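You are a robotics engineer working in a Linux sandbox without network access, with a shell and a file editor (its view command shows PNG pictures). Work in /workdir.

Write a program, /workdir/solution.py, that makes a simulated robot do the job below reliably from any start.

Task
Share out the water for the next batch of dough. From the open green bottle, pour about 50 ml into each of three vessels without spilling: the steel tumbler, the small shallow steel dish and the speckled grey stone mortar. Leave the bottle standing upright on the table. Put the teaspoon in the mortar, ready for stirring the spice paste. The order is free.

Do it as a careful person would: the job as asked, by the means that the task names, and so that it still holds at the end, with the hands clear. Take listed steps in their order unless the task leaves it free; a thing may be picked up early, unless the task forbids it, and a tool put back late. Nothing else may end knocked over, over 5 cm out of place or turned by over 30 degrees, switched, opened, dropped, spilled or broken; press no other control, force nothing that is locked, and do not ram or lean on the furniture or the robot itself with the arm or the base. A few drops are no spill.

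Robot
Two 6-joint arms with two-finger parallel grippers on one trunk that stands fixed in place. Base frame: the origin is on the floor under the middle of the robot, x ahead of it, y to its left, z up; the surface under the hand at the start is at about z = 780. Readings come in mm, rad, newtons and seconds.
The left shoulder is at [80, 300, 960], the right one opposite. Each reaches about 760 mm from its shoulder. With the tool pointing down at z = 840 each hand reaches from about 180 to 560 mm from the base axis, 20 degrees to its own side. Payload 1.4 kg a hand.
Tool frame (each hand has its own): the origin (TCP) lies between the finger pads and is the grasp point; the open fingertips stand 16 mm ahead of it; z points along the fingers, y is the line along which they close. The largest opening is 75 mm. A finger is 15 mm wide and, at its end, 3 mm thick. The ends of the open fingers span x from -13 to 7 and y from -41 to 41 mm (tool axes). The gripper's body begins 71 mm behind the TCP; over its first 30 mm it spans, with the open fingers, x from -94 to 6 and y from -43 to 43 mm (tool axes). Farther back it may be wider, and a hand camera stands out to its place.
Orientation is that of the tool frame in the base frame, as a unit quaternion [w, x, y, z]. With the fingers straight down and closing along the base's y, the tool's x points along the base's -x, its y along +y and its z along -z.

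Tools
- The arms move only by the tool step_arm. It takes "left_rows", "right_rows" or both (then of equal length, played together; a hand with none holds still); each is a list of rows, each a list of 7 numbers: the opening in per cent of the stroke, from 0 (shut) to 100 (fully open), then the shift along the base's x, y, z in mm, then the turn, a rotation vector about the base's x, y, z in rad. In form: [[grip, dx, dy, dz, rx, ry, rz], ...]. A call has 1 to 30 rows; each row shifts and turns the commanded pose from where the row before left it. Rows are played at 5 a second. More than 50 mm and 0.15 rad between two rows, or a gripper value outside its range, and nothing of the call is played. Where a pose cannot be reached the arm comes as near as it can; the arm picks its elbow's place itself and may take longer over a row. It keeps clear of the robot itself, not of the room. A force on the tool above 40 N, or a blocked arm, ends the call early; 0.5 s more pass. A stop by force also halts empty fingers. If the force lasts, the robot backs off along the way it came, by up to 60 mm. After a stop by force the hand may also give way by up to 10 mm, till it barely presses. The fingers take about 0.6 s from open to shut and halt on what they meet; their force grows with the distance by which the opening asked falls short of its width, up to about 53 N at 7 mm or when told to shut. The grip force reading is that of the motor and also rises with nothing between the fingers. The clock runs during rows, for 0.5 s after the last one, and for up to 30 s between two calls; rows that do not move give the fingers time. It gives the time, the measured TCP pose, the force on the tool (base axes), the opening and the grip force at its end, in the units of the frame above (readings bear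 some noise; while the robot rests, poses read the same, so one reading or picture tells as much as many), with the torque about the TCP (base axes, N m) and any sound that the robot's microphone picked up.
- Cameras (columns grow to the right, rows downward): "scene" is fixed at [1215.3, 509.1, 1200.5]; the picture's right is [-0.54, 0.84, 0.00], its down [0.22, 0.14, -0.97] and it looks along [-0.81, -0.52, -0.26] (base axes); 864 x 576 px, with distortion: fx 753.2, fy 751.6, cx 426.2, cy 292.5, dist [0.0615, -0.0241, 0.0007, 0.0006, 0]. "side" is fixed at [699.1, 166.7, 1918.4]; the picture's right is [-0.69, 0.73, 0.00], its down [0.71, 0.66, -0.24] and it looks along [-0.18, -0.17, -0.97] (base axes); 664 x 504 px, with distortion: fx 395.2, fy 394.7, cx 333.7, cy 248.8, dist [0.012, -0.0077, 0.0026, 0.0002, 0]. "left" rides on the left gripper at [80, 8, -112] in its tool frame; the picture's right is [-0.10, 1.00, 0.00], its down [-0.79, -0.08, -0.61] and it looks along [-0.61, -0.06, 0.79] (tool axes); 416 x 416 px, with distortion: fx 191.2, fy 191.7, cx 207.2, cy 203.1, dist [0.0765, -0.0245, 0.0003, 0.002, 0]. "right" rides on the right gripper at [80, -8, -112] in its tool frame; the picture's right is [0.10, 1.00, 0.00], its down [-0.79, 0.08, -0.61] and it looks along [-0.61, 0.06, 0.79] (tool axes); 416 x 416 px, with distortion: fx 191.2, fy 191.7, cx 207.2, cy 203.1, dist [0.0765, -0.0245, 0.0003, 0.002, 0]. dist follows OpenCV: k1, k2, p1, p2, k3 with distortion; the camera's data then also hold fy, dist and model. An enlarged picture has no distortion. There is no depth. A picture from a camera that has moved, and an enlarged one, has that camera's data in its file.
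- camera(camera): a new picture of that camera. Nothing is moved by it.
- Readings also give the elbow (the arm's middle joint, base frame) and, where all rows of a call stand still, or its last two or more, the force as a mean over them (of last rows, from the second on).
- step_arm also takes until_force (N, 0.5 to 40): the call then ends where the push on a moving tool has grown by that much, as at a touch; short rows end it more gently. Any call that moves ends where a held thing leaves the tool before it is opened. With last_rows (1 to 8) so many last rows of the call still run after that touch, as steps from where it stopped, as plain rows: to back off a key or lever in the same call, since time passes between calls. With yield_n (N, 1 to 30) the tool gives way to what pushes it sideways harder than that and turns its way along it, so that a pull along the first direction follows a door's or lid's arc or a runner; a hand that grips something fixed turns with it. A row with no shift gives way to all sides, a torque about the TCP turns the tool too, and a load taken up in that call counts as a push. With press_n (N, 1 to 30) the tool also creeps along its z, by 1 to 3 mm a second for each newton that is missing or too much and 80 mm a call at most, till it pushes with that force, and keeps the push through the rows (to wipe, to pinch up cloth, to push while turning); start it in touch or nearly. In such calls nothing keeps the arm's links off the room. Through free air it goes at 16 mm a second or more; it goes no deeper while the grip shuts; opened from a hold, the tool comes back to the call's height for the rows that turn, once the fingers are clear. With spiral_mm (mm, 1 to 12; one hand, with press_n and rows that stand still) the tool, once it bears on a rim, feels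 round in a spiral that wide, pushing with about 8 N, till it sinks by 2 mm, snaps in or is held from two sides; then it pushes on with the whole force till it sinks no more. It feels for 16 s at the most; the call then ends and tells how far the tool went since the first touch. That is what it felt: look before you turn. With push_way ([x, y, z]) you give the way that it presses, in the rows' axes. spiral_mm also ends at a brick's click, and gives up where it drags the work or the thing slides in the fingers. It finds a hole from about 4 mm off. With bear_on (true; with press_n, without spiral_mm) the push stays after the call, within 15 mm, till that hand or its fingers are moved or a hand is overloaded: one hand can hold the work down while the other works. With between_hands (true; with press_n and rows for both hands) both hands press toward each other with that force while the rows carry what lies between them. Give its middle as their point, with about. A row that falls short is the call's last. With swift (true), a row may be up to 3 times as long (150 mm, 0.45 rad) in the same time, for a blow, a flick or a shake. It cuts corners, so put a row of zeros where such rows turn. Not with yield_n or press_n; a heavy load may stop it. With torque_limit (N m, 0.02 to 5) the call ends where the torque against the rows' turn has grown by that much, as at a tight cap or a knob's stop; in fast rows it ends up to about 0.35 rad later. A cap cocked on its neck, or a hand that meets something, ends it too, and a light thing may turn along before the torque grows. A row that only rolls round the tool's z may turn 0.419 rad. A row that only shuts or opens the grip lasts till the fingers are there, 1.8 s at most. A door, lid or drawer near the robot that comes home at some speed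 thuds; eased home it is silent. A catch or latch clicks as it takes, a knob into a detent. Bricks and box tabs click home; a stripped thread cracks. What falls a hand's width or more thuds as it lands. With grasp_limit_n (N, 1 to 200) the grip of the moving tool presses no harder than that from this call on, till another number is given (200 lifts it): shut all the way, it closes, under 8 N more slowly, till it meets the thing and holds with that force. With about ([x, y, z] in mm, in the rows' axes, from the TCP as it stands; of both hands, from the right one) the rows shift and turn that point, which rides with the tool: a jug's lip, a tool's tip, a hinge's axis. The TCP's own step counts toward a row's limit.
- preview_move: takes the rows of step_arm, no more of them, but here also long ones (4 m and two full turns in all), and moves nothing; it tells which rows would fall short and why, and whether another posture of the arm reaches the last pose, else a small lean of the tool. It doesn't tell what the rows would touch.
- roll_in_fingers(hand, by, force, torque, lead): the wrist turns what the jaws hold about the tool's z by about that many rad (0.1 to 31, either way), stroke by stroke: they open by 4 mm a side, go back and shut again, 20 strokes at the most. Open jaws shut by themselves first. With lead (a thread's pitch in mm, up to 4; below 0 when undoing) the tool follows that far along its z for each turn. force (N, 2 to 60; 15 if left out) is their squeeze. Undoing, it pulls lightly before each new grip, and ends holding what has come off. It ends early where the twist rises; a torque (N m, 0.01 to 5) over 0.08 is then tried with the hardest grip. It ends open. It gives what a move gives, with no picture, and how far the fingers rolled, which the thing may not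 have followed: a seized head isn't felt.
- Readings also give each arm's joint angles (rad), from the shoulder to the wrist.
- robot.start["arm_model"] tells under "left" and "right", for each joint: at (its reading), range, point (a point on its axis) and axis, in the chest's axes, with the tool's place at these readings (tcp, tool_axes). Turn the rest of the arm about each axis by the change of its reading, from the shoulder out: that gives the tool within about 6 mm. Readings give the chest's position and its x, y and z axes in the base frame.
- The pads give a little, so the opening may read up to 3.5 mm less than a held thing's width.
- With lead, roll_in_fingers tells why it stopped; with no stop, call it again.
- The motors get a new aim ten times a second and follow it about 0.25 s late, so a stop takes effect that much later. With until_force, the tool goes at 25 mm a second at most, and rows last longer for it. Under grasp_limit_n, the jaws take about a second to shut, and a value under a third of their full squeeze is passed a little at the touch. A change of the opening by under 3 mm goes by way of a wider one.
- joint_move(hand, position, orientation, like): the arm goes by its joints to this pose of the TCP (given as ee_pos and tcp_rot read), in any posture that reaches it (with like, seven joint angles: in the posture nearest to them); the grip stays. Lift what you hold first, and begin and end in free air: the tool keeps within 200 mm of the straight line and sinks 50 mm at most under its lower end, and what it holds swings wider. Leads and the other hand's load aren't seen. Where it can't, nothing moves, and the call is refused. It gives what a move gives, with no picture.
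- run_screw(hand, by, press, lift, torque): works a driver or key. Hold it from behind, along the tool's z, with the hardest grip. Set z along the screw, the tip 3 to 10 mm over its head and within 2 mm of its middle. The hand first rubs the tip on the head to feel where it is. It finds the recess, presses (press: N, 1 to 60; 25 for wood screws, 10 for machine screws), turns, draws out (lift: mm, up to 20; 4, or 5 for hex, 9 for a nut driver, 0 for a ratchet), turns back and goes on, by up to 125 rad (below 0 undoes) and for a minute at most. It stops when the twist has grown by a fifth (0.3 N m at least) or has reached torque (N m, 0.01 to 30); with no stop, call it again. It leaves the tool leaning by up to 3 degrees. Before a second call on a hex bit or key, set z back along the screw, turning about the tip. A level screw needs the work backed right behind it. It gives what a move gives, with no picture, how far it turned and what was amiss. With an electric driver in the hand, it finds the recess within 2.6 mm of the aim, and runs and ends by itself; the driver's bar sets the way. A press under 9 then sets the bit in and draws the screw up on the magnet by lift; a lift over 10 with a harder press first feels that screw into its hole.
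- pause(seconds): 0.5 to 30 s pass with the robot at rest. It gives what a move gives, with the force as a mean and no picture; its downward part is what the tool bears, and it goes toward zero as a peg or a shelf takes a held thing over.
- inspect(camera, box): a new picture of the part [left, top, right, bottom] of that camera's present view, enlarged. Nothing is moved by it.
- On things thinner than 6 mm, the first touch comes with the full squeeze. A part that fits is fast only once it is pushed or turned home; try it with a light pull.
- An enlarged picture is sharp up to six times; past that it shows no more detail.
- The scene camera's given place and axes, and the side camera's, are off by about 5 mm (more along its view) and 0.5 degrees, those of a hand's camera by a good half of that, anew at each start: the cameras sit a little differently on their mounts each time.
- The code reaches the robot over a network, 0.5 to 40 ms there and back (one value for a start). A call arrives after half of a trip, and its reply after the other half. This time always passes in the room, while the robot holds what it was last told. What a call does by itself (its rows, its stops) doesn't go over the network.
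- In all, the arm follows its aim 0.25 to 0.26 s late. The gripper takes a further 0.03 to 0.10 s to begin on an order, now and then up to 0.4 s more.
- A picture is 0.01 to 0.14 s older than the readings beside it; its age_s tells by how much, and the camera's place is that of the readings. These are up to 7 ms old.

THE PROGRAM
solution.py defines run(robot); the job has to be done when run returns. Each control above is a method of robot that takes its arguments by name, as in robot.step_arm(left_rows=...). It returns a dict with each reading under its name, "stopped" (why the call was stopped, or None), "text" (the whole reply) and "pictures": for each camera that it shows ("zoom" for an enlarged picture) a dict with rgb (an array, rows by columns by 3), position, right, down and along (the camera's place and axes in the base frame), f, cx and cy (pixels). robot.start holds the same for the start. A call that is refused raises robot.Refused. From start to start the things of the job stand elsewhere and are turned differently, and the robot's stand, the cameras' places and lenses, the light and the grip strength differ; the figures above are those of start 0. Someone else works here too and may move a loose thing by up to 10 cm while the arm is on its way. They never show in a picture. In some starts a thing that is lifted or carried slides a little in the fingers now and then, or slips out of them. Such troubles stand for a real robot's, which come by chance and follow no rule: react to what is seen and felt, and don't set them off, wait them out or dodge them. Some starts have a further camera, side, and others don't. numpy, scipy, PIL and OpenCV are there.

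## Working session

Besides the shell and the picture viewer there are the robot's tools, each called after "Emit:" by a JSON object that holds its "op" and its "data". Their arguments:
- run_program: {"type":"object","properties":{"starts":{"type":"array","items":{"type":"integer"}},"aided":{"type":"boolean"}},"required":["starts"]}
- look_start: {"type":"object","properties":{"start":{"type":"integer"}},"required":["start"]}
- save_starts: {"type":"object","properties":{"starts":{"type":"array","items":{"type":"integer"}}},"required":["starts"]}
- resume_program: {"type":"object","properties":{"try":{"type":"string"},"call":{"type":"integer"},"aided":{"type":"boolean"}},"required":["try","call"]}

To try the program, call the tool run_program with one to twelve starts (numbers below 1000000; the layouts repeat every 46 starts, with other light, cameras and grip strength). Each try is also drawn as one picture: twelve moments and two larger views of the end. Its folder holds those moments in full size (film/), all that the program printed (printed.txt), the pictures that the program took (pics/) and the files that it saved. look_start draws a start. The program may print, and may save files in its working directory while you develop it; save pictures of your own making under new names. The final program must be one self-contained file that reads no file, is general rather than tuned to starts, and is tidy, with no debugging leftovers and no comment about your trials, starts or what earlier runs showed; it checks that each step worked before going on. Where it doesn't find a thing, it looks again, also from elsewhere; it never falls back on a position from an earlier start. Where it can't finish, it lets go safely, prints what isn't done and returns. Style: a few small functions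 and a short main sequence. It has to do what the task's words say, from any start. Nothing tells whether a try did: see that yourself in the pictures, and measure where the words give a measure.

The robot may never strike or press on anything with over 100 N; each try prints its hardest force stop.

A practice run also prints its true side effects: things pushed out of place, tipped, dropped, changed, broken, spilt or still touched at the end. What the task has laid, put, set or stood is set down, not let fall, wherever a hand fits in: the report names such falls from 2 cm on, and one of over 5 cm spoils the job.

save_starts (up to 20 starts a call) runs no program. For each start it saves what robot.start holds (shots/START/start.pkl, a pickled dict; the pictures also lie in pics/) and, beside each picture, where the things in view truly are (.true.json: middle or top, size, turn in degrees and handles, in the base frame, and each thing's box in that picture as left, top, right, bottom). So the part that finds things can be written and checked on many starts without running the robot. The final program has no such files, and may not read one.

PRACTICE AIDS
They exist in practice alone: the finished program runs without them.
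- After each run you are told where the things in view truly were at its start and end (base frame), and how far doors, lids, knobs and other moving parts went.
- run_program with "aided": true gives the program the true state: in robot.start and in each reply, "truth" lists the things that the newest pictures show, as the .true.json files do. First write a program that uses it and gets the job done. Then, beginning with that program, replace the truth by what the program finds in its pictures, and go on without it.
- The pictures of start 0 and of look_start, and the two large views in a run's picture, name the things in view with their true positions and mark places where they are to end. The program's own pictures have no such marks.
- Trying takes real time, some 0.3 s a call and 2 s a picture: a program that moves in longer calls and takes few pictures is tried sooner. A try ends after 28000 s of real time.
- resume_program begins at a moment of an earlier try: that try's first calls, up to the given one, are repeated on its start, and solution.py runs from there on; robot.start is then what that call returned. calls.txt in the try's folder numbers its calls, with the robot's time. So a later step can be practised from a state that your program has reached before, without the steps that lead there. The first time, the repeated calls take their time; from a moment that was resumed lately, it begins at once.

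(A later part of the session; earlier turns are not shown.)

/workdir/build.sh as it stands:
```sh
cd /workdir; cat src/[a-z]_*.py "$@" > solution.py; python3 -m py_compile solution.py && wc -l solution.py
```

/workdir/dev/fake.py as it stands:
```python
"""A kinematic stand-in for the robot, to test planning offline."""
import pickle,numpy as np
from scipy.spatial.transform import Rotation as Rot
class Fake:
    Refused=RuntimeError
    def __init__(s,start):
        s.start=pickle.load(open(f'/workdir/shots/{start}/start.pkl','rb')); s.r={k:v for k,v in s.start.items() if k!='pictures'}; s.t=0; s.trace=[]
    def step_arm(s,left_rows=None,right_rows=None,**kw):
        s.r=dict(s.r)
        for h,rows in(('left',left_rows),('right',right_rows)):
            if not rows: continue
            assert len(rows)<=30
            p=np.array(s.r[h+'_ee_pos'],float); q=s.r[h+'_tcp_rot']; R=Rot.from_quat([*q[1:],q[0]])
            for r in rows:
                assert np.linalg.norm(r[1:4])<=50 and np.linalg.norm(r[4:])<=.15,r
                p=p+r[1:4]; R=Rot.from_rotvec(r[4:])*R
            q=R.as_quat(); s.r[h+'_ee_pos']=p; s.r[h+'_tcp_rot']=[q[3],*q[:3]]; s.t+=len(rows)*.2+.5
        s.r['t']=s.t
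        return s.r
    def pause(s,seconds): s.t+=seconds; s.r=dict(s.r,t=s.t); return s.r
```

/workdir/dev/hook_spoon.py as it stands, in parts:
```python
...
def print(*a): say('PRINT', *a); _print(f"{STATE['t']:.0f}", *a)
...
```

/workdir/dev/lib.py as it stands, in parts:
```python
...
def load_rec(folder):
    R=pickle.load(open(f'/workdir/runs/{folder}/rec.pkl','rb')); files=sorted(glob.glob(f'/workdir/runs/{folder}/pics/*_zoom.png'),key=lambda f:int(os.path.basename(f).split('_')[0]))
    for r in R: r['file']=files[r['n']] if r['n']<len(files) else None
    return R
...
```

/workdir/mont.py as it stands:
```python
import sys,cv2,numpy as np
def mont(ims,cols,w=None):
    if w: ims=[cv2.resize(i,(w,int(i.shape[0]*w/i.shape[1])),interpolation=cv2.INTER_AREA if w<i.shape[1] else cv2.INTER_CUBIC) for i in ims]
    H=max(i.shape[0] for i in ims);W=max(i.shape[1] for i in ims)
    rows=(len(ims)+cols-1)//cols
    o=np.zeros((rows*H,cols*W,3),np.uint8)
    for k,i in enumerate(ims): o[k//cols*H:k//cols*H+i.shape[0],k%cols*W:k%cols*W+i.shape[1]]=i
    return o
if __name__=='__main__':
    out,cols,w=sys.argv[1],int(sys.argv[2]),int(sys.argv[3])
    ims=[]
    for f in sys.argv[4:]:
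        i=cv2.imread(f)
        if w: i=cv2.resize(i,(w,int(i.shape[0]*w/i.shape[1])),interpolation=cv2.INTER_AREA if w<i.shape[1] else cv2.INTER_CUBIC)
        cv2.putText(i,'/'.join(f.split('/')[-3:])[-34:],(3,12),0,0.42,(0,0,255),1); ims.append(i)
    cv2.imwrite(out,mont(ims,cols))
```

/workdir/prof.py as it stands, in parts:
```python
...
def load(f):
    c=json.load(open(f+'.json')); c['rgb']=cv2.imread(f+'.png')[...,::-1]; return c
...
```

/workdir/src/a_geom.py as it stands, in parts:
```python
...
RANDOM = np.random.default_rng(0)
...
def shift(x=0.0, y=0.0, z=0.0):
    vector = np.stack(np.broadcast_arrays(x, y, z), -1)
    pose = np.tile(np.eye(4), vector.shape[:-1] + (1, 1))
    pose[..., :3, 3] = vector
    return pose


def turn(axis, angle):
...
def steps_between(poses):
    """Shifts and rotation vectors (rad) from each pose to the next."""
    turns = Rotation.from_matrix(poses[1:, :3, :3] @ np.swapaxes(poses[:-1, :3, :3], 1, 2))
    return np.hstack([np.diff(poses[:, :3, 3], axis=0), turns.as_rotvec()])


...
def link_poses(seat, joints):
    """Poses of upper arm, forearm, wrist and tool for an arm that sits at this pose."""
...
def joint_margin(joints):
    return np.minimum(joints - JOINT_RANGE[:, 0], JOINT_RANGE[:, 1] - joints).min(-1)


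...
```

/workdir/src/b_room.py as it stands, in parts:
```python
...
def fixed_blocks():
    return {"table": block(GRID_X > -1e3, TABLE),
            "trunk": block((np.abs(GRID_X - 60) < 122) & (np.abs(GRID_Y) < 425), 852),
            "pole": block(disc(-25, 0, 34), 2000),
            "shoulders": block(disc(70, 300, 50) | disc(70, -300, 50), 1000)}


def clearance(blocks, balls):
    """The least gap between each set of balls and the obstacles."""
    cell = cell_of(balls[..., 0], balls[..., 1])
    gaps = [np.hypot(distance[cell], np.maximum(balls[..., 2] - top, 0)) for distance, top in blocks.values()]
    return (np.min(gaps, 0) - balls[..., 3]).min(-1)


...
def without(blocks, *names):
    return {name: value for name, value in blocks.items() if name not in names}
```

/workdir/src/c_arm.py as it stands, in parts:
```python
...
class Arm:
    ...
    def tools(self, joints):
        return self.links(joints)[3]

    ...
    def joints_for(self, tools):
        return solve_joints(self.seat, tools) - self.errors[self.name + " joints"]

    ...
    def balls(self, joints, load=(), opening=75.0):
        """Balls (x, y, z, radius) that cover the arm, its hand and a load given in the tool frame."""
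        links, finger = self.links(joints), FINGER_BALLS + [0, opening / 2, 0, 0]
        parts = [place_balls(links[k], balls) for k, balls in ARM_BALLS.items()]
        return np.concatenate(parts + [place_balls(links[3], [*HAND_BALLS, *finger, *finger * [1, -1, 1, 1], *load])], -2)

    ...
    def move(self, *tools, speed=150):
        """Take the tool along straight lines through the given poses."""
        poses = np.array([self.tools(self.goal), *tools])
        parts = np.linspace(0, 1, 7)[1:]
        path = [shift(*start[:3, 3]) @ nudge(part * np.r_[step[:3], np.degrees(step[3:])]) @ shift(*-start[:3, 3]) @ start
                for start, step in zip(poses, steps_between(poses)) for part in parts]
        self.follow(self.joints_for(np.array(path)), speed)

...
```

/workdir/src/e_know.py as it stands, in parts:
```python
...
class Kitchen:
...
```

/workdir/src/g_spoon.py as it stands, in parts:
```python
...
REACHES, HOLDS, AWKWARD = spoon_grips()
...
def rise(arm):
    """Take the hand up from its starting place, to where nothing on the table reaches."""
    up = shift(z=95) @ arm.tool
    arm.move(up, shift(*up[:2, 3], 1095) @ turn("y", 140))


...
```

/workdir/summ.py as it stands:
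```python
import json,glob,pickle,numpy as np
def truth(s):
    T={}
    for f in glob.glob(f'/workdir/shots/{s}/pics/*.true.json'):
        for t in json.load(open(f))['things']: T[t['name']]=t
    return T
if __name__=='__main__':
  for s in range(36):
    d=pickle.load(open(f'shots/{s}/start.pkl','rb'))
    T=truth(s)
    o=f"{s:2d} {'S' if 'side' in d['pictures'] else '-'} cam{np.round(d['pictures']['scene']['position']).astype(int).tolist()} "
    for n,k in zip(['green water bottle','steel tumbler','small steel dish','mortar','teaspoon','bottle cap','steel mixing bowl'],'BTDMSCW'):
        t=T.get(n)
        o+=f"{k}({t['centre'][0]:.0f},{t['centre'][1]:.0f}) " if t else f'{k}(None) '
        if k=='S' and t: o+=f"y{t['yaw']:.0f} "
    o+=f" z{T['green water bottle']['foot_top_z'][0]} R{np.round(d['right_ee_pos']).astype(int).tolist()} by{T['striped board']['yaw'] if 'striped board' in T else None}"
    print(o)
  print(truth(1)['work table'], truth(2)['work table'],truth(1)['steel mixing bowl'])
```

```bash
cd /workdir; awk '$1>=530' runs/036_start28/log.txt | grep -v "settle" | sed 's/  */ /g; s/ bias.*call/ call/; s/ off \[.*//' | cut -c1-190
```

```text
542 examine 0.2 spoon [ 306.6 -328.3 787. ] tilt 0.0 yaw -15 votes 1.48 true [311.0, -330.0, 787.0] yaw -15.0 tilt 0 z [780.0, 794.0]
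547 examine 0.2 spoon [ 306.7 -328.3 787. ] tilt 0.0 yaw -15 votes 1.51 true [311.0, -330.0, 787.0] yaw -15.0 tilt 0 z [780.0, 794.0]
550 jaws r 40.0 30.1 [ 289.3 -319.4 873.5] err(tool) [-32.7 4.4 -10.8] [-0.7 -4.9 0.4] call 469
555 z 828.8 lag 28.1 push 2.7
556 z 823.3 lag 28.7 push 1.9
557 z 819.8 lag 28.2 push 1.9
558 z 817.2 lag 28.5 push 1.7
558 z 813.7 lag 28.0 push 1.2
559 z 811.2 lag 28.6 push 1.8
560 z 807.9 lag 28.3 push 3.3
560 z 805.0 lag 28.4 push 2.5
561 z 802.2 lag 28.5 push 2.7
563 jaws r 0 5.9 [ 282.1 -318.6 801.5] err(tool) [-28.2 3.2 -18.1] [-0.7 -5.5 0.1] call 484
566 lifted to [ 398.5 -295.2 903.2] 5.9
566 lift_spoon right 12
579 examine 2.3 mortar [ 392.8 -470.5 823.8] tilt 0.0 votes 0.57 true [397.0, -471.0, 825.0] yaw 155.0 tilt 0 z [780.0, 870.0]
579 slid by [ 3.1 -2.4] 1.6 score [ 3. 13.]
587 z 918.1 lag 23.1 push 1.9
587 z 911.5 lag 22.5 push 1.5
588 z 905.4 lag 22.4 push 2.0
591 jaws r 40.0 29.5 [ 459. -432.1 943.3] err(tool) [ 21.6 21.6 -29.5] [-0.3 -5.1 -2.6] call 506
594 jaws r 100 74.3 [ 440.3 -426.7 1032.2] err(tool) [ 23.7 20.8 -32.4] [-0.5 -5.9 -3. ] call 508
603 look_down [ 396. -468. 867.5] 80 votes before 1.5143797846759237
608 look_down [ 396.8 -467.1 867.5] 80 votes before 1.5143797846759237
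615 look_down [ 398.3 -465.9 867.5] 80 votes before 1.5143797846759237
615 in mortar False true [487.0, -342.0, 787.0] yaw -77.0 tilt 13 z [777.0, 798.0] true [397.0, -471.0, 825.0] yaw 155.0 tilt 0 z [780.0, 870.0]
615 PRINT spoon: the spoon is not to be seen in the mortar
621 jaws r 100 74.3 [ 373.6 -481.8 1043.7] err(tool) [ 62.1 -35.7 2.2] [-3.2 5.1 -3.8] call 523
622 jaws r 100 74.3 [ 373.6 -481.8 1043.7] err(tool) [ 62.1 -35.7 2.2] [-3.2 5.1 -3.8] call 524
624 jaws l 100 74.9 [ 304.6 464.6 1188. ] err(tool) [ 0.7 -0.4 0.3] [ 0.7 -0.1 0.5] call 526
625 jaws l 100 74.9 [ 304.6 464.6 1188. ] err(tool) [ 0.7 -0.4 0.3] [ 0.7 -0.1 0.5] call 527
627 look_down [ 352.1 -340.7 780. ] 160 votes before 1.5143797846759237
630 look_down [ 492.5 -338.1 787.8] 70 votes before 1.4751305969438588
630 seek spoon [ 489.4 -336.6 787. ] tilt 0.0 yaw -76 votes 3.07 true [487.0, -342.0, 787.0] yaw -77.0 tilt 13 z [777.0, 798.0]
644 examine 1.6 spoon [ 489.4 -338.3 787. ] tilt 0.0 yaw -76 votes 1.50 true [487.0, -342.0, 787.0] yaw -77.0 tilt 13 z [777.0, 798.0]
648 examine 0.1 spoon [ 489.8 -338. 787. ] tilt 0.0 yaw -77 votes 1.48 true [487.0, -342.0, 787.0] yaw -77.0 tilt 13 z [777.0, 798.0]
652 jaws r 40.0 30.1 [ 504.9 -309.3 951.2] err(tool) [-22.8 -47.8 -93.4] [ 0.1 -2.4 87.4] call 550
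657 z 898.1 lag 98.7 push 0.6
658 z 891.7 lag 98.4 push 0.5
658 z 890.6 lag 100.2 push -0.8
659 z 890.3 lag 102.9 push 0.4
661 jaws r 0 0.3 [ 505.6 -307.4 889.4] err(tool) [-22.7 -46.2 -93.9] [-0. -2.2 87.4] call 560
667 lifted to [ 543.3 -334.1 1072. ] 0.3
667 PRINT spoon: the spoon is not in the fingers
669 jaws r 100 75.1 [ 541.7 -333.6 1067.9] err(tool) [-68.2 76.1 -57.9] [-10.6 -15.5 87.9] call 563
670 jaws r 100 75.1 [ 541.7 -333.6 1068. ] err(tool) [-68.2 76.2 -58. ] [-10.6 -15.5 87.9] call 564
673 jaws l 100 74.9 [ 303.9 464.5 1187.6] err(tool) [1.3 0.2 0.1] [ 0.6 -0.1 0.4] call 566
674 jaws l 100 74.9 [ 303.9 464.5 1187.6] err(tool) [1.3 0.2 0.1] [ 0.6 -0.1 0.4] call 567
675 look_down [ 500.7 -383.7 780. ] 160 votes before 1.4812842589381856
677 look_down [ 490.7 -344.3 787.8] 70 votes before 1.4701855148788177
677 seek spoon [ 489.2 -338.5 787. ] tilt 0.0 yaw -77 votes 2.92 true [487.0, -342.0, 787.0] yaw -77.0 tilt 13 z [777.0, 798.0]
684 examine 0.3 spoon [ 488.6 -338.7 787. ] tilt 0.0 yaw -76 votes 1.32 true [487.0, -342.0, 787.0] yaw -77.0 tilt 13 z [777.0, 798.0]
688 examine 0.6 spoon [ 488.7 -338.1 787. ] tilt 0.0 yaw -77 votes 1.38 true [487.0, -342.0, 787.0] yaw -77.0 tilt 13 z [777.0, 798.0]
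692 jaws r 40.0 30.3 [ 491.5 -302.6 855.1] err(tool) [-16.8 10.3 -1.6] [ -2.2 -5.1 176.8] call 589
697 z 802.1 lag 2.8 push 1.3
698 z 795.6 lag 2.3 push 2.1
698 z 795.4 lag 5.1 push 3.0
699 z 794.9 lag 7.6 push 5.5
701 jaws r 0 6.8 [ 484.3 -303.8 794.4] err(tool) [-16.7 2.6 -3.5] [ -2.2 -2.5 176. ] call 599
705 lifted to [ 503.7 -316.9 795.6] 6.4
705 lift_spoon right 54
717 examine 19.4 mortar [ 413.2 -478.5 823.8] tilt 0.0 votes 0.56 true [411.0, -484.0, 825.0] yaw 128.0 tilt 0 z [780.0, 870.0]
717 slid by [-2.5 0.9] -9.2 score [-8. 7.]
717 slid by [-3.6 2.9] 0.7 score [-7. 3.]
717 slid by [-0.8 4.9] 28.2 score [-10. 36.]
717 PRINT spoon: the spoon has shifted in the fingers
722 jaws l 100 74.9 [ 443.2 -8. 1089.9] err(tool) [-1.8 -0.4 -3.2] [-0.4 0.1 0. ] call 615
726 jaws l 100 74.9 [ 497.6 21.2 1105.6] err(tool) [59.9 54.3 53.5] [-1.5 0. 2. ] call 617
734 examine 1.9 mortar [ 414.6 -477.3 823.8] tilt 0.0 votes 0.61 true [411.0, -484.0, 825.0] yaw 128.0 tilt 0 z [780.0, 870.0]
734 slid by [-9. 12.3] 24.7 score [ 9. 44.]
734 slid by [ 8.6 -20.2] 16.3 score [-13. 17.]
734 slid by [-11.5 -4.5] 11.8 score [ 6. 25.]
734 PRINT spoon: the spoon has shifted in the fingers
738 jaws l 100 74.9 [ 446. -10.3 1112.5] err(tool) [3.7 0.8 4. ] [ 0.8 0.1 -0.5] call 631
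740 jaws l 100 74.9 [ 446. -10.3 1112.5] err(tool) [3.7 0.8 4. ] [ 0.8 0.1 -0.5] call 632
744 PRINT spoon: the right arm was stopped (stopped in row 16 (right hand): the held thing left the tool; the commanded pose is now the measured one)
746 jaws r 100 74.6 [ 333.4 -439.2 999.5] err(tool) [ 0.3 -0.3 0. ] [0.1 0.1 0.1] call 635
747 jaws r 100 74.6 [ 333.3 -439.1 999.4] err(tool) [ 0.4 -0.4 0. ] [0.1 0.1 0.1] call 636
749 jaws l 100 74.9 [ 445.7 -10.2 1112.1] err(tool) [-0.1 0.1 -0.1] [ 0. -0. -0.] call 638
750 jaws l 100 74.9 [ 445.7 -10.2 1112.1] err(tool) [-0.1 0.1 -0.1] [ 0. -0. -0.] call 639
757 look_down [ 499.5 -383.8 780. ] 160 votes before 1.3837466226089408
760 look_down [ 396.2 -295.6 787.8] 70 votes before 0.8807670231993843
760 seek spoon [ 408.2 -286.4 787. ] tilt 0.0 yaw -102 votes 1.69 true [394.0, -297.0, 788.0] yaw -100.0 tilt 176 z [777.0, 799.0]
771 examine 10.7 spoon [ 401.3 -295.4 787. ] tilt 0.0 yaw -100 votes 0.98 true [394.0, -297.0, 788.0] yaw -100.0 tilt 176 z [777.0, 799.0]
773 examine 2.2 spoon [ 403. -293.8 787. ] tilt 0.0 yaw -101 votes 0.91 true [394.0, -297.0, 788.0] yaw -100.0 tilt 176 z [777.0, 799.0]
776 jaws r 40.0 29.9 [ 411.1 -250.6 850. ] err(tool) [-1.1 -0.3 1. ] [ 0. -0.1 -0.1] call 658
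779 z 800.6 lag -0.1 push 2.1
780 z 794.4 lag -0.3 push 2.3
781 z 794.0 lag 2.3 push 3.7
782 z 793.4 lag 4.7 push 6.7
782 z 792.9 lag 7.2 push 7.7
784 jaws r 0 8.3 [ 415.7 -250.9 792.8] err(tool) [-1.2 -4.9 -6.8] [ 1.3 -0.3 -0. ] call 666
786 lifted to [ 354.5 -281.2 870.8] 8.3
786 lift_spoon right 48
795 examine 2.5 mortar [ 412.5 -478.6 823.8] tilt 0.0 votes 0.75 true [411.0, -483.0, 825.0] yaw 128.0 tilt 0 z [780.0, 870.0]
795 slid by [3.8 1.1] -5.6 score [22. 45.]
801 z 902.9 lag 1.1 push 1.3
803 jaws r 40.0 29.8 [ 451.2 -438.2 899.9] err(tool) [2.6 1.5 1.5] [0.1 0.1 0.8] call 680
806 jaws r 100 74.4 [ 450. -437.7 993.8] err(tool) [4.4 2.3 2.4] [-0.1 0.1 1. ] call 682
816 look_down [ 414.7 -477.4 867.5] 80 votes before 0.9141695500275946
816 in mortar True true [430.0, -451.0, 858.0] yaw -138.0 tilt 133 z [802.0, 914.0] true [411.0, -483.0, 825.0] yaw 128.0 tilt 0 z [780.0, 870.0]
822 PRINT real 2585 p c LrN Lr 182 m 146 m 132 Lr t 107 t 90 t 84 d 58 Lr d 39 d 37 p c Sr c c c in=False p c p c Sr p c Sr c in=True
```

```bash
cd /workdir; awk '$1>=470 && $1<=552' runs/036_start28/log.txt | grep -v "level\|tilt .* aim" | sed 's/  */ /g; s/ off \[.*//' | cut -c1-200; awk '$2>=505 && $2<=552' runs/036_start28/calls.txt | tr '\n' ';'; echo; awk '$1>=615 && $1<=690' runs/036_start28/log.txt | grep "settle" | sed 's/  */ /g; s/ off \[.*//' | cut -c1-200
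```

```text
470 settle r [394.6 -53.4 965. ] err(tool) [-0.6 -0.2 0.1] [ 0.2 -0.2 0.2] bias [-0.1 0.6 -1.6 0.5 -0.4 -0.8]
472 settle r [394.4 -57.1 911.1] err(tool) [-0.9 -0.2 -0.6] [-0.3 -0.3 -0.2] bias [-0.1 0.7 -1.5 0.7 0.5 -0.3]
472 slid by [-0.8 -2.4] -0.2 score [298. 331.]
472 slid by [-43.2 -9.2] -0.5 score [181. 329.]
472 slid by [-65. -5.2] 3.1 score [138. 266.]
472 grip bottle [393.4 -49.4 915.6] tilt 82.48 slide [6.7 0.5] -2.6 true [396.0, -52.0, 916.0] yaw 145.0 tilt 82 z [857.0, 976.0] | dish [394.6 84.2 795. ] tilt 0.0 votes 1.67 true [396.0, 82.0, 795.0
475 settle r [395.5 -56.3 866.8] err(tool) [-0.9 0.1 0.2] [-0.2 -0. -0.2] bias [-0.1 0.7 -1.5 0.7 0.5 -0.3]
475 slid by [-1.1 0.1] 0.2 score [307. 310.]
475 slid by [-45.6 -6.1] 0.4 score [186. 309.]
475 slid by [-55.7 -4. ] 2.8 score [155. 240.]
475 grip bottle [394.6 -47.9 870.5] tilt 89.01 slide [6.5 0.3] -2.6 true [397.0, -51.0, 871.0] yaw 173.0 tilt 89 z [826.0, 917.0] | dish [394.1 84.4 795. ] tilt 0.0 votes 1.65 true [396.0, 82.0, 795.0
485 slid by [-1.2 -0.3] -0.2 score [303. 313.]
485 slid by [-45.7 -6.8] -0.1 score [184. 313.]
485 slid by [-56.1 -2.1] 3.5 score [145. 239.]
485 grip bottle [395.2 -45.8 865.8] tilt 90.28 slide [4.8 0.4] -2.7 true [397.0, -49.0, 866.0] yaw -179.0 tilt 90 z [823.0, 909.0] | 
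488 TIP dish right goal 33.5 lead 0.45 spin -15 head 90 h 48 from 39.0 model 34.1 course [0.0, 0.9, 1.8, 2.6] [98.51, 99.55, 100.55, 101.21] call 422
497 settle r [ 544.1 -88.9 1104.3] err(tool) [ 2.3 -0. 1.4] [ 0.1 0.8 -0.2] bias [-0. -0.4 -0.6 -0.8 0.5 0.1]
497 slid by [2.5 3.8] 3.4 score [297. 330.]
497 slid by [-42.6 -0.5] 3.2 score [203. 330.]
497 slid by [-37.2 -2.9] -0.9 score [159. 231.]
497 grip bottle [ 543.2 -89.1 1112.4] tilt 1.25 slide [6.6 2.9] -2.2 true [542.0, -90.0, 1112.0] yaw 41.0 tilt 1 z [984.0, 1240.0] | 
497 GAUGE 37.0 eq tilt 100.00 call 430
497 PRINT dish: 46 ml poured
508 settle r [ 560.2 6.9 1028. ] err(tool) [ 1.2 -1.1 -1.3] [ 0.3 0.2 -0. ] bias [ 0. 0.3 -0.9 -1.5 -0.3 -0.3]
508 slid by [-1.4 -1.2] 1.3 score [228. 258.]
508 slid by [-21.8 -0.4] 3.6 score [164. 229.]
508 slid by [-10.3 2. ] 4.8 score [139. 174.]
508 grip bottle [ 557.6 5.4 1036.1] tilt 0.87 slide [6.9 0.7] -1.5 true [560.0, 2.0, 1037.0] yaw 55.0 tilt 0 z [909.0, 1164.0] | 
512 settle r [562.8 9.6 925.3] err(tool) [-1.3 0. -0.1] [ 0.3 -0.3 0.1] bias [-0. 0.9 -0.6 -1.8 -0.6 -0.3]
512 slid by [-1.5 1. ] 0.8 score [248. 267.]
512 slid by [-46.2 -4.5] 0.8 score [180. 267.]
512 slid by [-55.6 -2.9] 2.5 score [164. 224.]
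512 grip bottle [560.1 8.1 933.5] tilt 0.07 slide [6.8 0.8] -1.3 true [563.0, 5.0, 934.0] yaw 55.0 tilt 1 z [806.0, 1062.0] | 
517 jaws r 100 75.1 [564.2 10.5 898.3] err(tool) [ 0.2 -0.1 -0.5] [ 0.2 0. -0. ] bias [0. 0. 0. 0. 0. 0.] call 444
520 examine 2.0 bottle [567. 11.1 906.8] tilt 0.0 votes 1.32 true [570.0, 10.0, 907.0] yaw 56.0 tilt 0 z [780.0, 1034.0]
526 look_down [ 348.8 -341.3 780. ] 160 votes before 2.6073155079001467
529 look_down [ 309. -334.2 787.8] 70 votes before 1.1834018488203286
529 seek spoon [ 306.4 -328.5 787. ] tilt 0.0 yaw -15 votes 2.55 true [311.0, -330.0, 787.0] yaw -15.0 tilt 0 z [780.0, 794.0]
542 settle r [ 269.4 -316.7 880.6] err(tool) [-7.4 1.7 -2.6] [-0.2 -1.3 -0.7] bias [-1.6 0.3 3. 0.9 -0.6 1.2]
542 examine 0.2 spoon [ 306.6 -328.3 787. ] tilt 0.0 yaw -15 votes 1.48 true [311.0, -330.0, 787.0] yaw -15.0 tilt 0 z [780.0, 794.0]
547 settle r [ 289. -319.4 873.5] err(tool) [-32.4 4.3 -11.1] [-0.6 -4.9 0.4] bias [-1.6 3. 3. -6. -0.7 1.6]
547 examine 0.2 spoon [ 306.7 -328.3 787. ] tilt 0.0 yaw -15 votes 1.51 true [311.0, -330.0, 787.0] yaw -15.0 tilt 0 z [780.0, 794.0]
550 jaws r 40.0 30.1 [ 289.3 -319.4 873.5] err(tool) [-32.7 4.4 -10.8] [-0.7 -4.9 0.4] bias [-1.6 3. 3. -6. -0.7 1.6] call 469
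432 507.0 s step_arm;433 507.8 s step_arm;434 508.5 s step_arm;435 508.5 s inspect;436 508.8 s inspect;437 511.4 s step_arm;438 512.1 s step_arm;439 512.2 s inspect;440 512.4 s inspect;441 514.2 s step_arm;442 515.3 s step_arm;443 516.1 s step_arm;444 517.2 s step_arm;445 519.5 s step_arm;446 519.6 s inspect;447 520.2 s inspect;448 525.9 s step_arm;449 525.9 s inspect;450 526.6 s inspect;451 528.7 s step_arm;452 528.7 s inspect;453 529.2 s inspect;454 538.4 s step_arm;455 539.1 s step_arm;456 539.8 s step_arm;457 540.6 s step_arm;458 541.3 s step_arm;459 542.0 s step_arm;460 542.1 s inspect;461 542.6 s inspect;462 543.9 s step_arm;463 544.8 s step_arm;464 545.5 s step_arm;465 546.2 s step_arm;466 547.0 s step_arm;467 547.0 s inspect;468 547.6 s inspect;469 550.1 s step_arm;470 551.5 s step_arm;
644 settle r [ 528.4 -306. 969.1] err(tool) [-52.9 -51.3 -80.4] [ 4.2 -5.4 88.7] bias [ 2. -3. 3. -6. 4. -4.]
648 settle r [ 507.3 -308.9 950.3] err(tool) [-24.6 -47.8 -92.5] [-0.1 -2.2 87.6] bias [ 2. -3. 3. -6. 4. -4.]
656 settle r [ 506.2 -307.9 907. ] err(tool) [-22.1 -45.9 -90.9] [-0.5 -2.1 87.1] bias [ 2. -3. 3. -6. 4. -4.]
684 settle r [ 492.1 -302.4 883.2] err(tool) [-17.3 10.4 -4.6] [ -2.2 -5.9 177.1] bias [ 2. -1.4 3. -1. 4. -4. ]
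688 settle r [ 491.9 -302.4 855.6] err(tool) [-16.9 11. -2.2] [ -2.2 -5.3 176.8] bias [ 2. -0.9 3. -1.6 4. -4. ]
```

```bash
cd /workdir/dev; cat > t_j.py <<'EOF'
from lib import *
R=load_rec(sys.argv[1]); last=None
for r in R:
    if float(sys.argv[2])<=r['t']<=float(sys.argv[3]) and r['t']!=last:
        last=r['t']; print(r['t'],r['by'][-1],r['joints']['right'].round(1),r['tools']['right'][0][:3,3].round())
EOF
python3 t_j.py 036_start28 490 720; python3 - <<'EOF'
import pickle,numpy as np
s=pickle.load(open('/workdir/shots/28/start.pkl','rb'))
for j in s['arm_model']['right']['joints'] if 'joints' in s['arm_model']['right'] else [s['arm_model']['right']]: print(j)
print(s['right_joint angles'])
EOF
```

```text
496.8 examine_grip [27.5  1.5 95.1 -3.3 11.   3.4] [ 544.  -89. 1104.]
508.5 examine_grip [ 32.8  17.7  95.  -20.7   1.7   1.9] [ 560.    7. 1028.]
512.1 examine_grip [ 33.   31.5 103.6 -44.3   1.8   1.9] [563.  10. 925.]
519.5 examine [ 33.5  10.5 119.8 -40.1   2.1   1.9] [499. -28. 978.]
525.9 look_down [  23.8   -8.6   89.6   96.    12.4 -106.4] [ 325. -274. 1028.]
528.7 look_down [ 24.9 -11.8 104.8  83.4   9.3 -74.1] [ 291. -277.  970.]
542.0 examine [ -6.6 -24.8 131.2  48.2   1.3   8.7] [ 269. -317.  881.]
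547.0 examine [ -6.8 -22.7 132.4  41.3   1.4   9.6] [ 289. -319.  874.]
578.7 examine [-39.   22.9  58.4  89.5 -32.8  77.8] [ 449. -432. 1041.]
594.1 spoon_in_mortar [-37.6  25.9  53.8  97.1 -27.5  80.1] [ 440. -427. 1032.]
603.2 look_down [-40.2  28.2  44.7  98.  -16.   76.4] [ 432. -479. 1036.]
608.5 look_down [-40.   10.6  52.5  98.8 -16.1  71.9] [ 387. -439. 1106.]
614.7 look_down [-51.4   7.9  74.3  90.7 -27.1 116.8] [ 374. -482. 1044.]
626.8 look_down [-26.6 -10.3  79.3  94.9 -15.1 115.9] [ 357. -340. 1085.]
629.8 look_down [-18.6  30.8  46.9  90.6 -16.2 101.9] [ 520. -349. 1013.]
643.6 examine [  3.9  45.5  28.6  91.4  10.7 -11.8] [ 528. -306.  969.]
648.0 examine [  3.8  43.4  37.   90.   11.  -12.2] [ 507. -309.  950.]
674.6 look_down [-7.6 34.6 24.2 92.6  5.5 61.4] [ 541. -334. 1068.]
676.6 look_down [-3.5 26.7 54.4 80.9  5.5 69.2] [ 506. -297.  986.]
684.0 examine [-2.6 28.9 74.1 63.8  9.8 70.9] [ 492. -302.  883.]
688.5 examine [-2.6 30.9 77.5 58.8  9.8 70.2] [ 492. -302.  856.]
717.4 examine [-34.   24.9  69.9  77.7 -37.7 -30. ] [ 419. -421.  950.]
{'at': [-0.00035, 0.47054, 0.0, 1.63118, 1.03952, 1.5797, -0.00349], 'range': [[-2.58309, 3.01942], [-1.53589, 2.05949], [0.0, 0.0], [0.03491, 3.05433], [-1.53589, 1.53589], [0.03491, 3.10669], [-2.05949, 2.05949]], 'point': [[60.0, -300.0, -40.9], [80.0, -300.0, 0.0], [80.0, -300.0, 0.0], [199.7, -300.0, 235.3], [441.3, -300.1, 163.0], [480.9, -300.2, 89.0], [441.4, -300.5, 53.7]], 'axis': [[0.0, 0.0, 1.0], [0.0004, 1.0, 0.0], [0.0, 0.0, 0.0], [0.0004, 1.0, 0.0], [0.0004, 1.0, 0.0], [-1.0, 0.0004, -0.0002], [0.0002, -0.0089, -1.0]], 'slides': [False, False, False, False, False, False, False], 'tcp': [397.4, -301.8, -77.3], 'tool_axes': [[-1.0, -0.0031, -0.0002], [-0.0031, 1.0, -0.0089], [0.0002, -0.0089, -1.0]]}
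[0.0, 0.471, 0.0, 1.632, 1.04, 1.58, -0.003]
```

```bash
cd /workdir; cat > dev/hook_probe.py <<'EOF'

def run(robot):
    k = Kitchen(robot); arm = k.arms[0]
    for a in k.arms: rise(a)
    sp = shift(306.7, -328.3, 780) @ turn('z', -15) @ shift(47)
    T = sp @ REACHES[12]
    def rep(tag):
        r = arm.reading; c = link_poses(arm.drawn_seat, arm.command)[3]
        print(tag, np.round(c[:3, 3], 1), r['right_ee_pos'], r['stopped'], '|', ' / '.join(l for l in r['text'].split('\n') if not l.startswith(('left_', 'right_', 'chest', 't:'))))
    arm.move(shift(z=250) @ T); rep('250'); print([x for x in arm.reading])
    p = robot.preview_move(right_rows=[[100, 0, 0, -50, 0, 0, 0]] * 5); print([x for x in p], p['text'])
    arm.move(shift(z=110) @ T); rep('110')
    arm.move(shift(z=50) @ T); rep('50')
    arm.move(shift(z=250) @ T); rep('250')
    arm.move(shift(z=50) @ T, shift(z=250) @ T); rep('50+250')
    arm.move(shift(z=251) @ T); rep('251')
EOF
sh build.sh dev/hook_probe.py
```

```text
1583 solution.py
```

Emit:
{"op": "run_program", "data": {"starts": [28], "aided": true}}

```text
start 28: the program ran to its end; ended at 16 s after 9 calls; force stops 0; side effects: none; picture: runs/037_start28/film.png
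truly, at the start (base frame, mm): green water bottle middle [279.0, -174.0, 907.0], turned 11.0 degrees; steel tumbler middle [507.0, -128.0, 828.0], turned 85.0 degrees; small steel dish middle [396.0, 82.0, 795.0], turned 162.0 degrees; mortar middle [397.0, -471.0, 825.0], turned 155.0 degrees; teaspoon middle [311.0, -330.0, 787.0], turned -15.0 degrees; bottle cap middle [330.0, -40.0, 789.0], turned -90.0 degrees; striped board middle [672.0, 359.0, 788.0], turned -73.0 degrees; kitchen scale tare button middle [654.0, -455.0, 799.0], slid to -0.0 (shut 0.0, open 2.0); hanging ring middle [622.0, 513.0, 785.0], turned to -0.4 degrees (shut -1.0, open 100.0); dough strand middle [710.0, 355.0, 798.0]; kitchen scale middle [740.0, -400.0, 789.0], turned -90.0 degrees; dough scrap middle [726.0, 84.0, 794.0]; dough lump middle [780.0, 138.0, 812.0]; steel mixing bowl middle [785.0, 98.0, 821.0], turned -90.0 degrees
truly, at the end (base frame, mm): green water bottle middle [279.0, -174.0, 907.0], turned 11.0 degrees; steel tumbler middle [507.0, -128.0, 828.0], turned 85.0 degrees; small steel dish middle [396.0, 82.0, 795.0], turned 162.0 degrees; mortar middle [397.0, -471.0, 825.0], turned 155.0 degrees; teaspoon middle [335.0, -383.0, 787.0], turned -17.0 degrees; bottle cap middle [330.0, -40.0, 789.0], turned -90.0 degrees; striped board middle [672.0, 359.0, 788.0], turned -73.0 degrees; dough strand middle [710.0, 355.0, 798.0]; hanging ring middle [622.0, 513.0, 785.0], turned to -0.4 degrees (shut -1.0, open 100.0)
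truly, parts that move: kitchen scale tare button slides from 0 (shut) to 2 (open) mm: -0 at the start, -0 to -0 on the way, -0 at the end; hanging ring turns from -1 (shut) to 100 (open) degrees: -0.4 at the start, -0.4 to -0.4 on the way, -0.4 at the end
250 [ 263.3 -316.7 1045.7] [267.5, -315.5, 1046.5] None | right joints allow a turn about the tool's z of: [1.92, -2.443]
['stopped', 'text', 't', 'left_ee_pos', 'left_tcp_rot', 'left_force', 'left_ft_torque', 'left_opening', 'left_gripper_force', 'left_joint angles', 'left_elbow', 'right_ee_pos', 'right_tcp_rot', 'right_force', 'right_ft_torque', 'right_opening', 'right_gripper_force', 'right_joint angles', 'right_elbow', "right joints allow a turn about the tool's z of", 'chest position', 'chest axes', 'truth', 'pictures']
['stopped', 'text', 'every row is in reach', 'truth', 'pictures'] every row is in reach
110 [ 263.3 -316.7  905.7] [264.9, -314.9, 909.5] None | right joints allow a turn about the tool's z of: [1.92, -2.443]
50 [ 263.3 -316.7  845.7] [265.7, -316.8, 848.6] None | right joints allow a turn about the tool's z of: [1.92, -2.443]
250 [ 263.3 -316.7 1045.7] [262.2, -317.0, 1045.1] None | right joints allow a turn about the tool's z of: [1.92, -2.443]
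50+250 [ 263.3 -316.7 1045.7] [261.9, -316.7, 1044.3] None | right joints allow a turn about the tool's z of: [1.92, -2.443]
251 [ 263.3 -316.7 1046.7] [262.3, -316.6, 1046.1] None | right joints allow a turn about the tool's z of: [1.92, -2.443]
```

```bash
cd /workdir; grep -m3 "right joints\|chest" runs/036_start28/log.txt; awk '$1==542 || $1==547' runs/036_start28/log.txt | grep -o "off \[.*"; sed -i "s/    T = sp @ REACHES\[12\]/    T = sp @ REACHES[12] @ turn('y', -9)/" dev/hook_probe.py; sh build.sh dev/hook_probe.py
```

```text
38    chest [11.1  6.4 -3.4 -0.  -0.4  0.2]
38    right joints [ 0.   0.4  0.4  5.4  1.9 -1.3]
off [-0.1  0.4  0.2  6.   1.3 -1.2]
off [-0.1  0.4  0.2  6.   1.3 -1.2]
1583 solution.py
```

Emit:
{"op": "run_program", "data": {"starts": [28], "aided": true}}

```text
start 28: the program ran to its end; ended at 15 s after 9 calls; force stops 0; side effects: none; picture: runs/038_start28/film.png
truly, at the start (base frame, mm): green water bottle middle [279.0, -174.0, 907.0], turned 11.0 degrees; steel tumbler middle [507.0, -128.0, 828.0], turned 85.0 degrees; small steel dish middle [396.0, 82.0, 795.0], turned 162.0 degrees; mortar middle [397.0, -471.0, 825.0], turned 155.0 degrees; teaspoon middle [311.0, -330.0, 787.0], turned -15.0 degrees; bottle cap middle [330.0, -40.0, 789.0], turned -90.0 degrees; striped board middle [672.0, 359.0, 788.0], turned -73.0 degrees; kitchen scale tare button middle [654.0, -455.0, 799.0], slid to -0.0 (shut 0.0, open 2.0); hanging ring middle [622.0, 513.0, 785.0], turned to -0.4 degrees (shut -1.0, open 100.0); dough strand middle [710.0, 355.0, 798.0]; kitchen scale middle [740.0, -400.0, 789.0], turned -90.0 degrees; dough scrap middle [726.0, 84.0, 794.0]; dough lump middle [780.0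, 138.0, 812.0]; steel mixing bowl middle [785.0, 98.0, 821.0], turned -90.0 degrees
truly, at the end (base frame, mm): green water bottle middle [279.0, -174.0, 907.0], turned 11.0 degrees; steel tumbler middle [507.0, -128.0, 828.0], turned 85.0 degrees; small steel dish middle [396.0, 82.0, 795.0], turned 162.0 degrees; mortar middle [397.0, -471.0, 825.0], turned 155.0 degrees; teaspoon middle [311.0, -330.0, 787.0], turned -15.0 degrees; striped board middle [672.0, 359.0, 788.0], turned -73.0 degrees; bottle cap middle [330.0, -40.0, 789.0], turned -90.0 degrees; dough strand middle [710.0, 355.0, 798.0]; hanging ring middle [622.0, 513.0, 785.0], turned to -0.4 degrees (shut -1.0, open 100.0)
truly, parts that move: kitchen scale tare button slides from 0 (shut) to 2 (open) mm: -0 at the start, -0 to -0 on the way, -0 at the end; hanging ring turns from -1 (shut) to 100 (open) degrees: -0.4 at the start, -0.4 to -0.4 on the way, -0.4 at the end
250 [ 263.3 -316.7 1045.7] [267.3, -315.4, 1047.9] None | right joints allow a turn about the tool's z of: [1.92, -2.443]
['stopped', 'text', 't', 'left_ee_pos', 'left_tcp_rot', 'left_force', 'left_ft_torque', 'left_opening', 'left_gripper_force', 'left_joint angles', 'left_elbow', 'right_ee_pos', 'right_tcp_rot', 'right_force', 'right_ft_torque', 'right_opening', 'right_gripper_force', 'right_joint angles', 'right_elbow', "right joints allow a turn about the tool's z of", 'chest position', 'chest axes', 'truth', 'pictures']
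['stopped', 'text', 'right hand would fall short', 'truth', 'pictures'] right hand would fall short: row 3, 4, 5 (row 3: the arm would meet the robot's body; short by 24.0 mm and 0.0 rad; no clear posture reaches the last pose from here; it does with the tool turned by [-0.105, 0.227, -0.087] rad about the base axes)
110 [ 263.3 -316.7  905.7] [264.9, -314.5, 923.0] None | right hand out of reach, approached as far as the arm can: row 5 (row 5: the arm would meet the robot's body; short by 13.0 mm and 0.0 rad) / right joints allow a turn about the tool's z of: [1.92, 0.0]
50 [ 263.3 -316.7  845.7] [264.8, -314.5, 922.9] None | right hand out of reach, approached as far as the arm can: row 1 (row 1: the arm would meet the robot's body; short by 20.0 mm and 0.0 rad) / right joints allow a turn about the tool's z of: [1.92, 0.0]
250 [ 263.3 -316.7 1045.7] [263.1, -315.1, 1118.3] None | right joints allow a turn about the tool's z of: [1.92, -2.443]
50+250 [ 263.3 -316.7 1045.7] [262.6, -315.2, 1118.9] None | right joints allow a turn about the tool's z of: [1.92, -2.443]
251 [ 263.3 -316.7 1046.7] [262.6, -315.5, 1120.1] None | right joints allow a turn about the tool's z of: [1.92, -2.443]
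```

```bash
cd /workdir; python3 - <<'EOF'
import glob,re,numpy as np
for f in sorted(glob.glob('runs/0[23]*/log.txt')):
    bad=[]
    for l in open(f):
        m=re.search(r'^(\d+) +settle (\w).*err\(tool\) \[(.*?)\] \[(.*?)\]',l)
        if m:
            e=np.linalg.norm(np.array(m[3].split(),float)); r=np.linalg.norm(np.array(m[4].split(),float))
            if e>9 or r>2.5: bad.append(f'{m[1]}{m[2]}:{e:.0f}/{r:.0f}')
    if bad: print(f[5:-8],len(bad),bad[:6])
EOF
cat > dev/hook_probe.py <<'EOF'

def run(robot):
    import pickle
    k = Kitchen(robot); out = []
    for a in k.arms: rise(a)
    body = without(fixed_blocks(), 'table')
    while len(out) < 400:
        arm = k.arms[int(RANDOM.random() < 0.25)]
        T = shift(RANDOM.uniform(220, 340), RANDOM.uniform(-480, 100) * -arm.side, 780) @ turn('z', RANDOM.uniform(-180, 180)) @ shift(47) @ REACHES[RANDOM.integers(len(REACHES))]
        path = shift(z=np.array([250, 160, 120, 80, 50, 25, 0])) @ T; J = arm.joints_for(path)
        if joint_margin(J).min() < 2: continue
        gap = clearance(body, arm.balls(J)).min()
        if not -15 < gap < 30: continue
        rows = [[100, *s] for s in steps_between(np.array([arm.tools(arm.command), *path])).tolist()]
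        try: text = robot.preview_move(**{arm.name + '_rows': rows})['text']
        except robot.Refused as e: text = 'refused ' + str(e)
        out.append((arm.name, J, text))
    pickle.dump(out, open('body.pkl', 'wb'))
EOF
sh build.sh dev/hook_probe.py
```

```text
035_start13 1 ['311r:608/123']
035_start40 7 ['310r:8/12', '318r:10/12', '335r:10/13', '714r:12/17', '721r:12/14', '738r:10/14']
036_start28 12 ['547r:35/5', '554r:35/5', '579r:54/11', '585r:33/6', '644r:109/89', '648r:107/88']
1585 solution.py
```

Emit:
{"op": "run_program", "data": {"starts": [28], "aided": true}}

```text
start 28: the program ran to its end; ended at 14 s after 402 calls; force stops 0; side effects: none; picture: runs/039_start28/film.png
truly, at the start (base frame, mm): green water bottle middle [279.0, -174.0, 907.0], turned 11.0 degrees; steel tumbler middle [507.0, -128.0, 828.0], turned 85.0 degrees; small steel dish middle [396.0, 82.0, 795.0], turned 162.0 degrees; mortar middle [397.0, -471.0, 825.0], turned 155.0 degrees; teaspoon middle [311.0, -330.0, 787.0], turned -15.0 degrees; bottle cap middle [330.0, -40.0, 789.0], turned -90.0 degrees; striped board middle [672.0, 359.0, 788.0], turned -73.0 degrees; kitchen scale tare button middle [654.0, -455.0, 799.0], slid to -0.0 (shut 0.0, open 2.0); hanging ring middle [622.0, 513.0, 785.0], turned to -0.4 degrees (shut -1.0, open 100.0); dough strand middle [710.0, 355.0, 798.0]; kitchen scale middle [740.0, -400.0, 789.0], turned -90.0 degrees; dough scrap middle [726.0, 84.0, 794.0]; dough lump middle [780.0, 138.0, 812.0]; steel mixing bowl middle [785.0, 98.0, 821.0], turned -90.0 degrees
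truly, at the end (base frame, mm): green water bottle middle [279.0, -174.0, 907.0], turned 11.0 degrees; steel tumbler middle [507.0, -128.0, 828.0], turned 85.0 degrees; small steel dish middle [396.0, 82.0, 795.0], turned 162.0 degrees; mortar middle [397.0, -471.0, 825.0], turned 155.0 degrees; work table top [805.0, 350.0, 780.0], turned -90.0 degrees; teaspoon middle [311.0, -330.0, 787.0], turned -15.0 degrees; bottle cap middle [330.0, -40.0, 789.0], turned -90.0 degrees; kitchen scale tare button middle [654.0, -455.0, 799.0], slid to -0.0 (shut 0.0, open 2.0); striped board middle [672.0, 359.0, 788.0], turned -73.0 degrees; dough strand middle [710.0, 355.0, 798.0]; hanging ring middle [622.0, 513.0, 785.0], turned to -0.4 degrees (shut -1.0, open 100.0)
truly, parts that move: kitchen scale tare button slides from 0 (shut) to 2 (open) mm: -0 at the start, -0 to -0 on the way, -0 at the end; hanging ring turns from -1 (shut) to 100 (open) degrees: -0.4 at the start, -0.4 to -0.4 on the way, -0.4 at the end
```

```bash
cd /workdir/dev; cat > t_body.py <<'EOF'
from lib import *
import re, collections
k=Kitchen(Fake(28)); D=pickle.load(open('../runs/039_start28/body.pkl','rb')); body=without(fixed_blocks(),'table')
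print(collections.Counter(re.sub(r'.*?\(row \d+: (.*?);.*',r'\1',t) for _,_,t in D))
tab=collections.defaultdict(list)
for n,J,t in D:
    a=k.arms[n=='left']; B=a.balls(J)
    g={b:clearance({b:body[b]},B[...,None,:]) for b in body}; b=min(g,key=lambda b:g[b].min()); st,ball=np.unravel_index(g[b].argmin(),g[b].shape)
    tab[b,int(ball) if ball<22 else int(ball)-5,'short' if 'short' in t else 'ok'].append(round(g[b].min()))
for key in sorted(tab): print(key,sorted(tab[key]) if len(tab[key])<25 else (len(tab[key]),sorted(tab[key])[:8],sorted(tab[key])[-8:]))
EOF
python3 t_body.py
```

```text
Counter({'every row is in reach': 336, "the arm would meet the robot's body": 60, 'joint 4 at its end (1 is at the shoulder)': 3, 'joint 6 at its end (1 is at the shoulder)': 1})
('shoulders', 11, 'ok') [-3, 6, 11, 17]
('shoulders', 11, 'short') [-13, -3, -1, 1, 1, 6]
('trunk', 10, 'ok') [9]
('trunk', 10, 'short') [-2]
('trunk', 11, 'ok') (212, [-14, -13, -13, -11, -11, -11, -11, -11], [28, 28, 29, 29, 29, 29, 30, 30])
('trunk', 11, 'short') (46, [-14, -14, -14, -14, -14, -14, -14, -14], [2, 2, 2, 2, 2, 2, 2, 2])
('trunk', 12, 'ok') [4]
('trunk', 14, 'ok') [21]
('trunk', 17, 'ok') (102, [-14, -14, -14, -14, -14, -14, -10, -10], [25, 26, 26, 26, 26, 26, 26, 26])
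('trunk', 17, 'short') [-14, -10, -6, -2, 6, 10, 18]
('trunk', 18, 'ok') [-13, -13, -10, -10, -7, 0, 2, 14]
('trunk', 19, 'ok') [-10, -2, 6, 6, 10, 14, 22]
('trunk', 19, 'short') [-14, -14, -10, -10]
```

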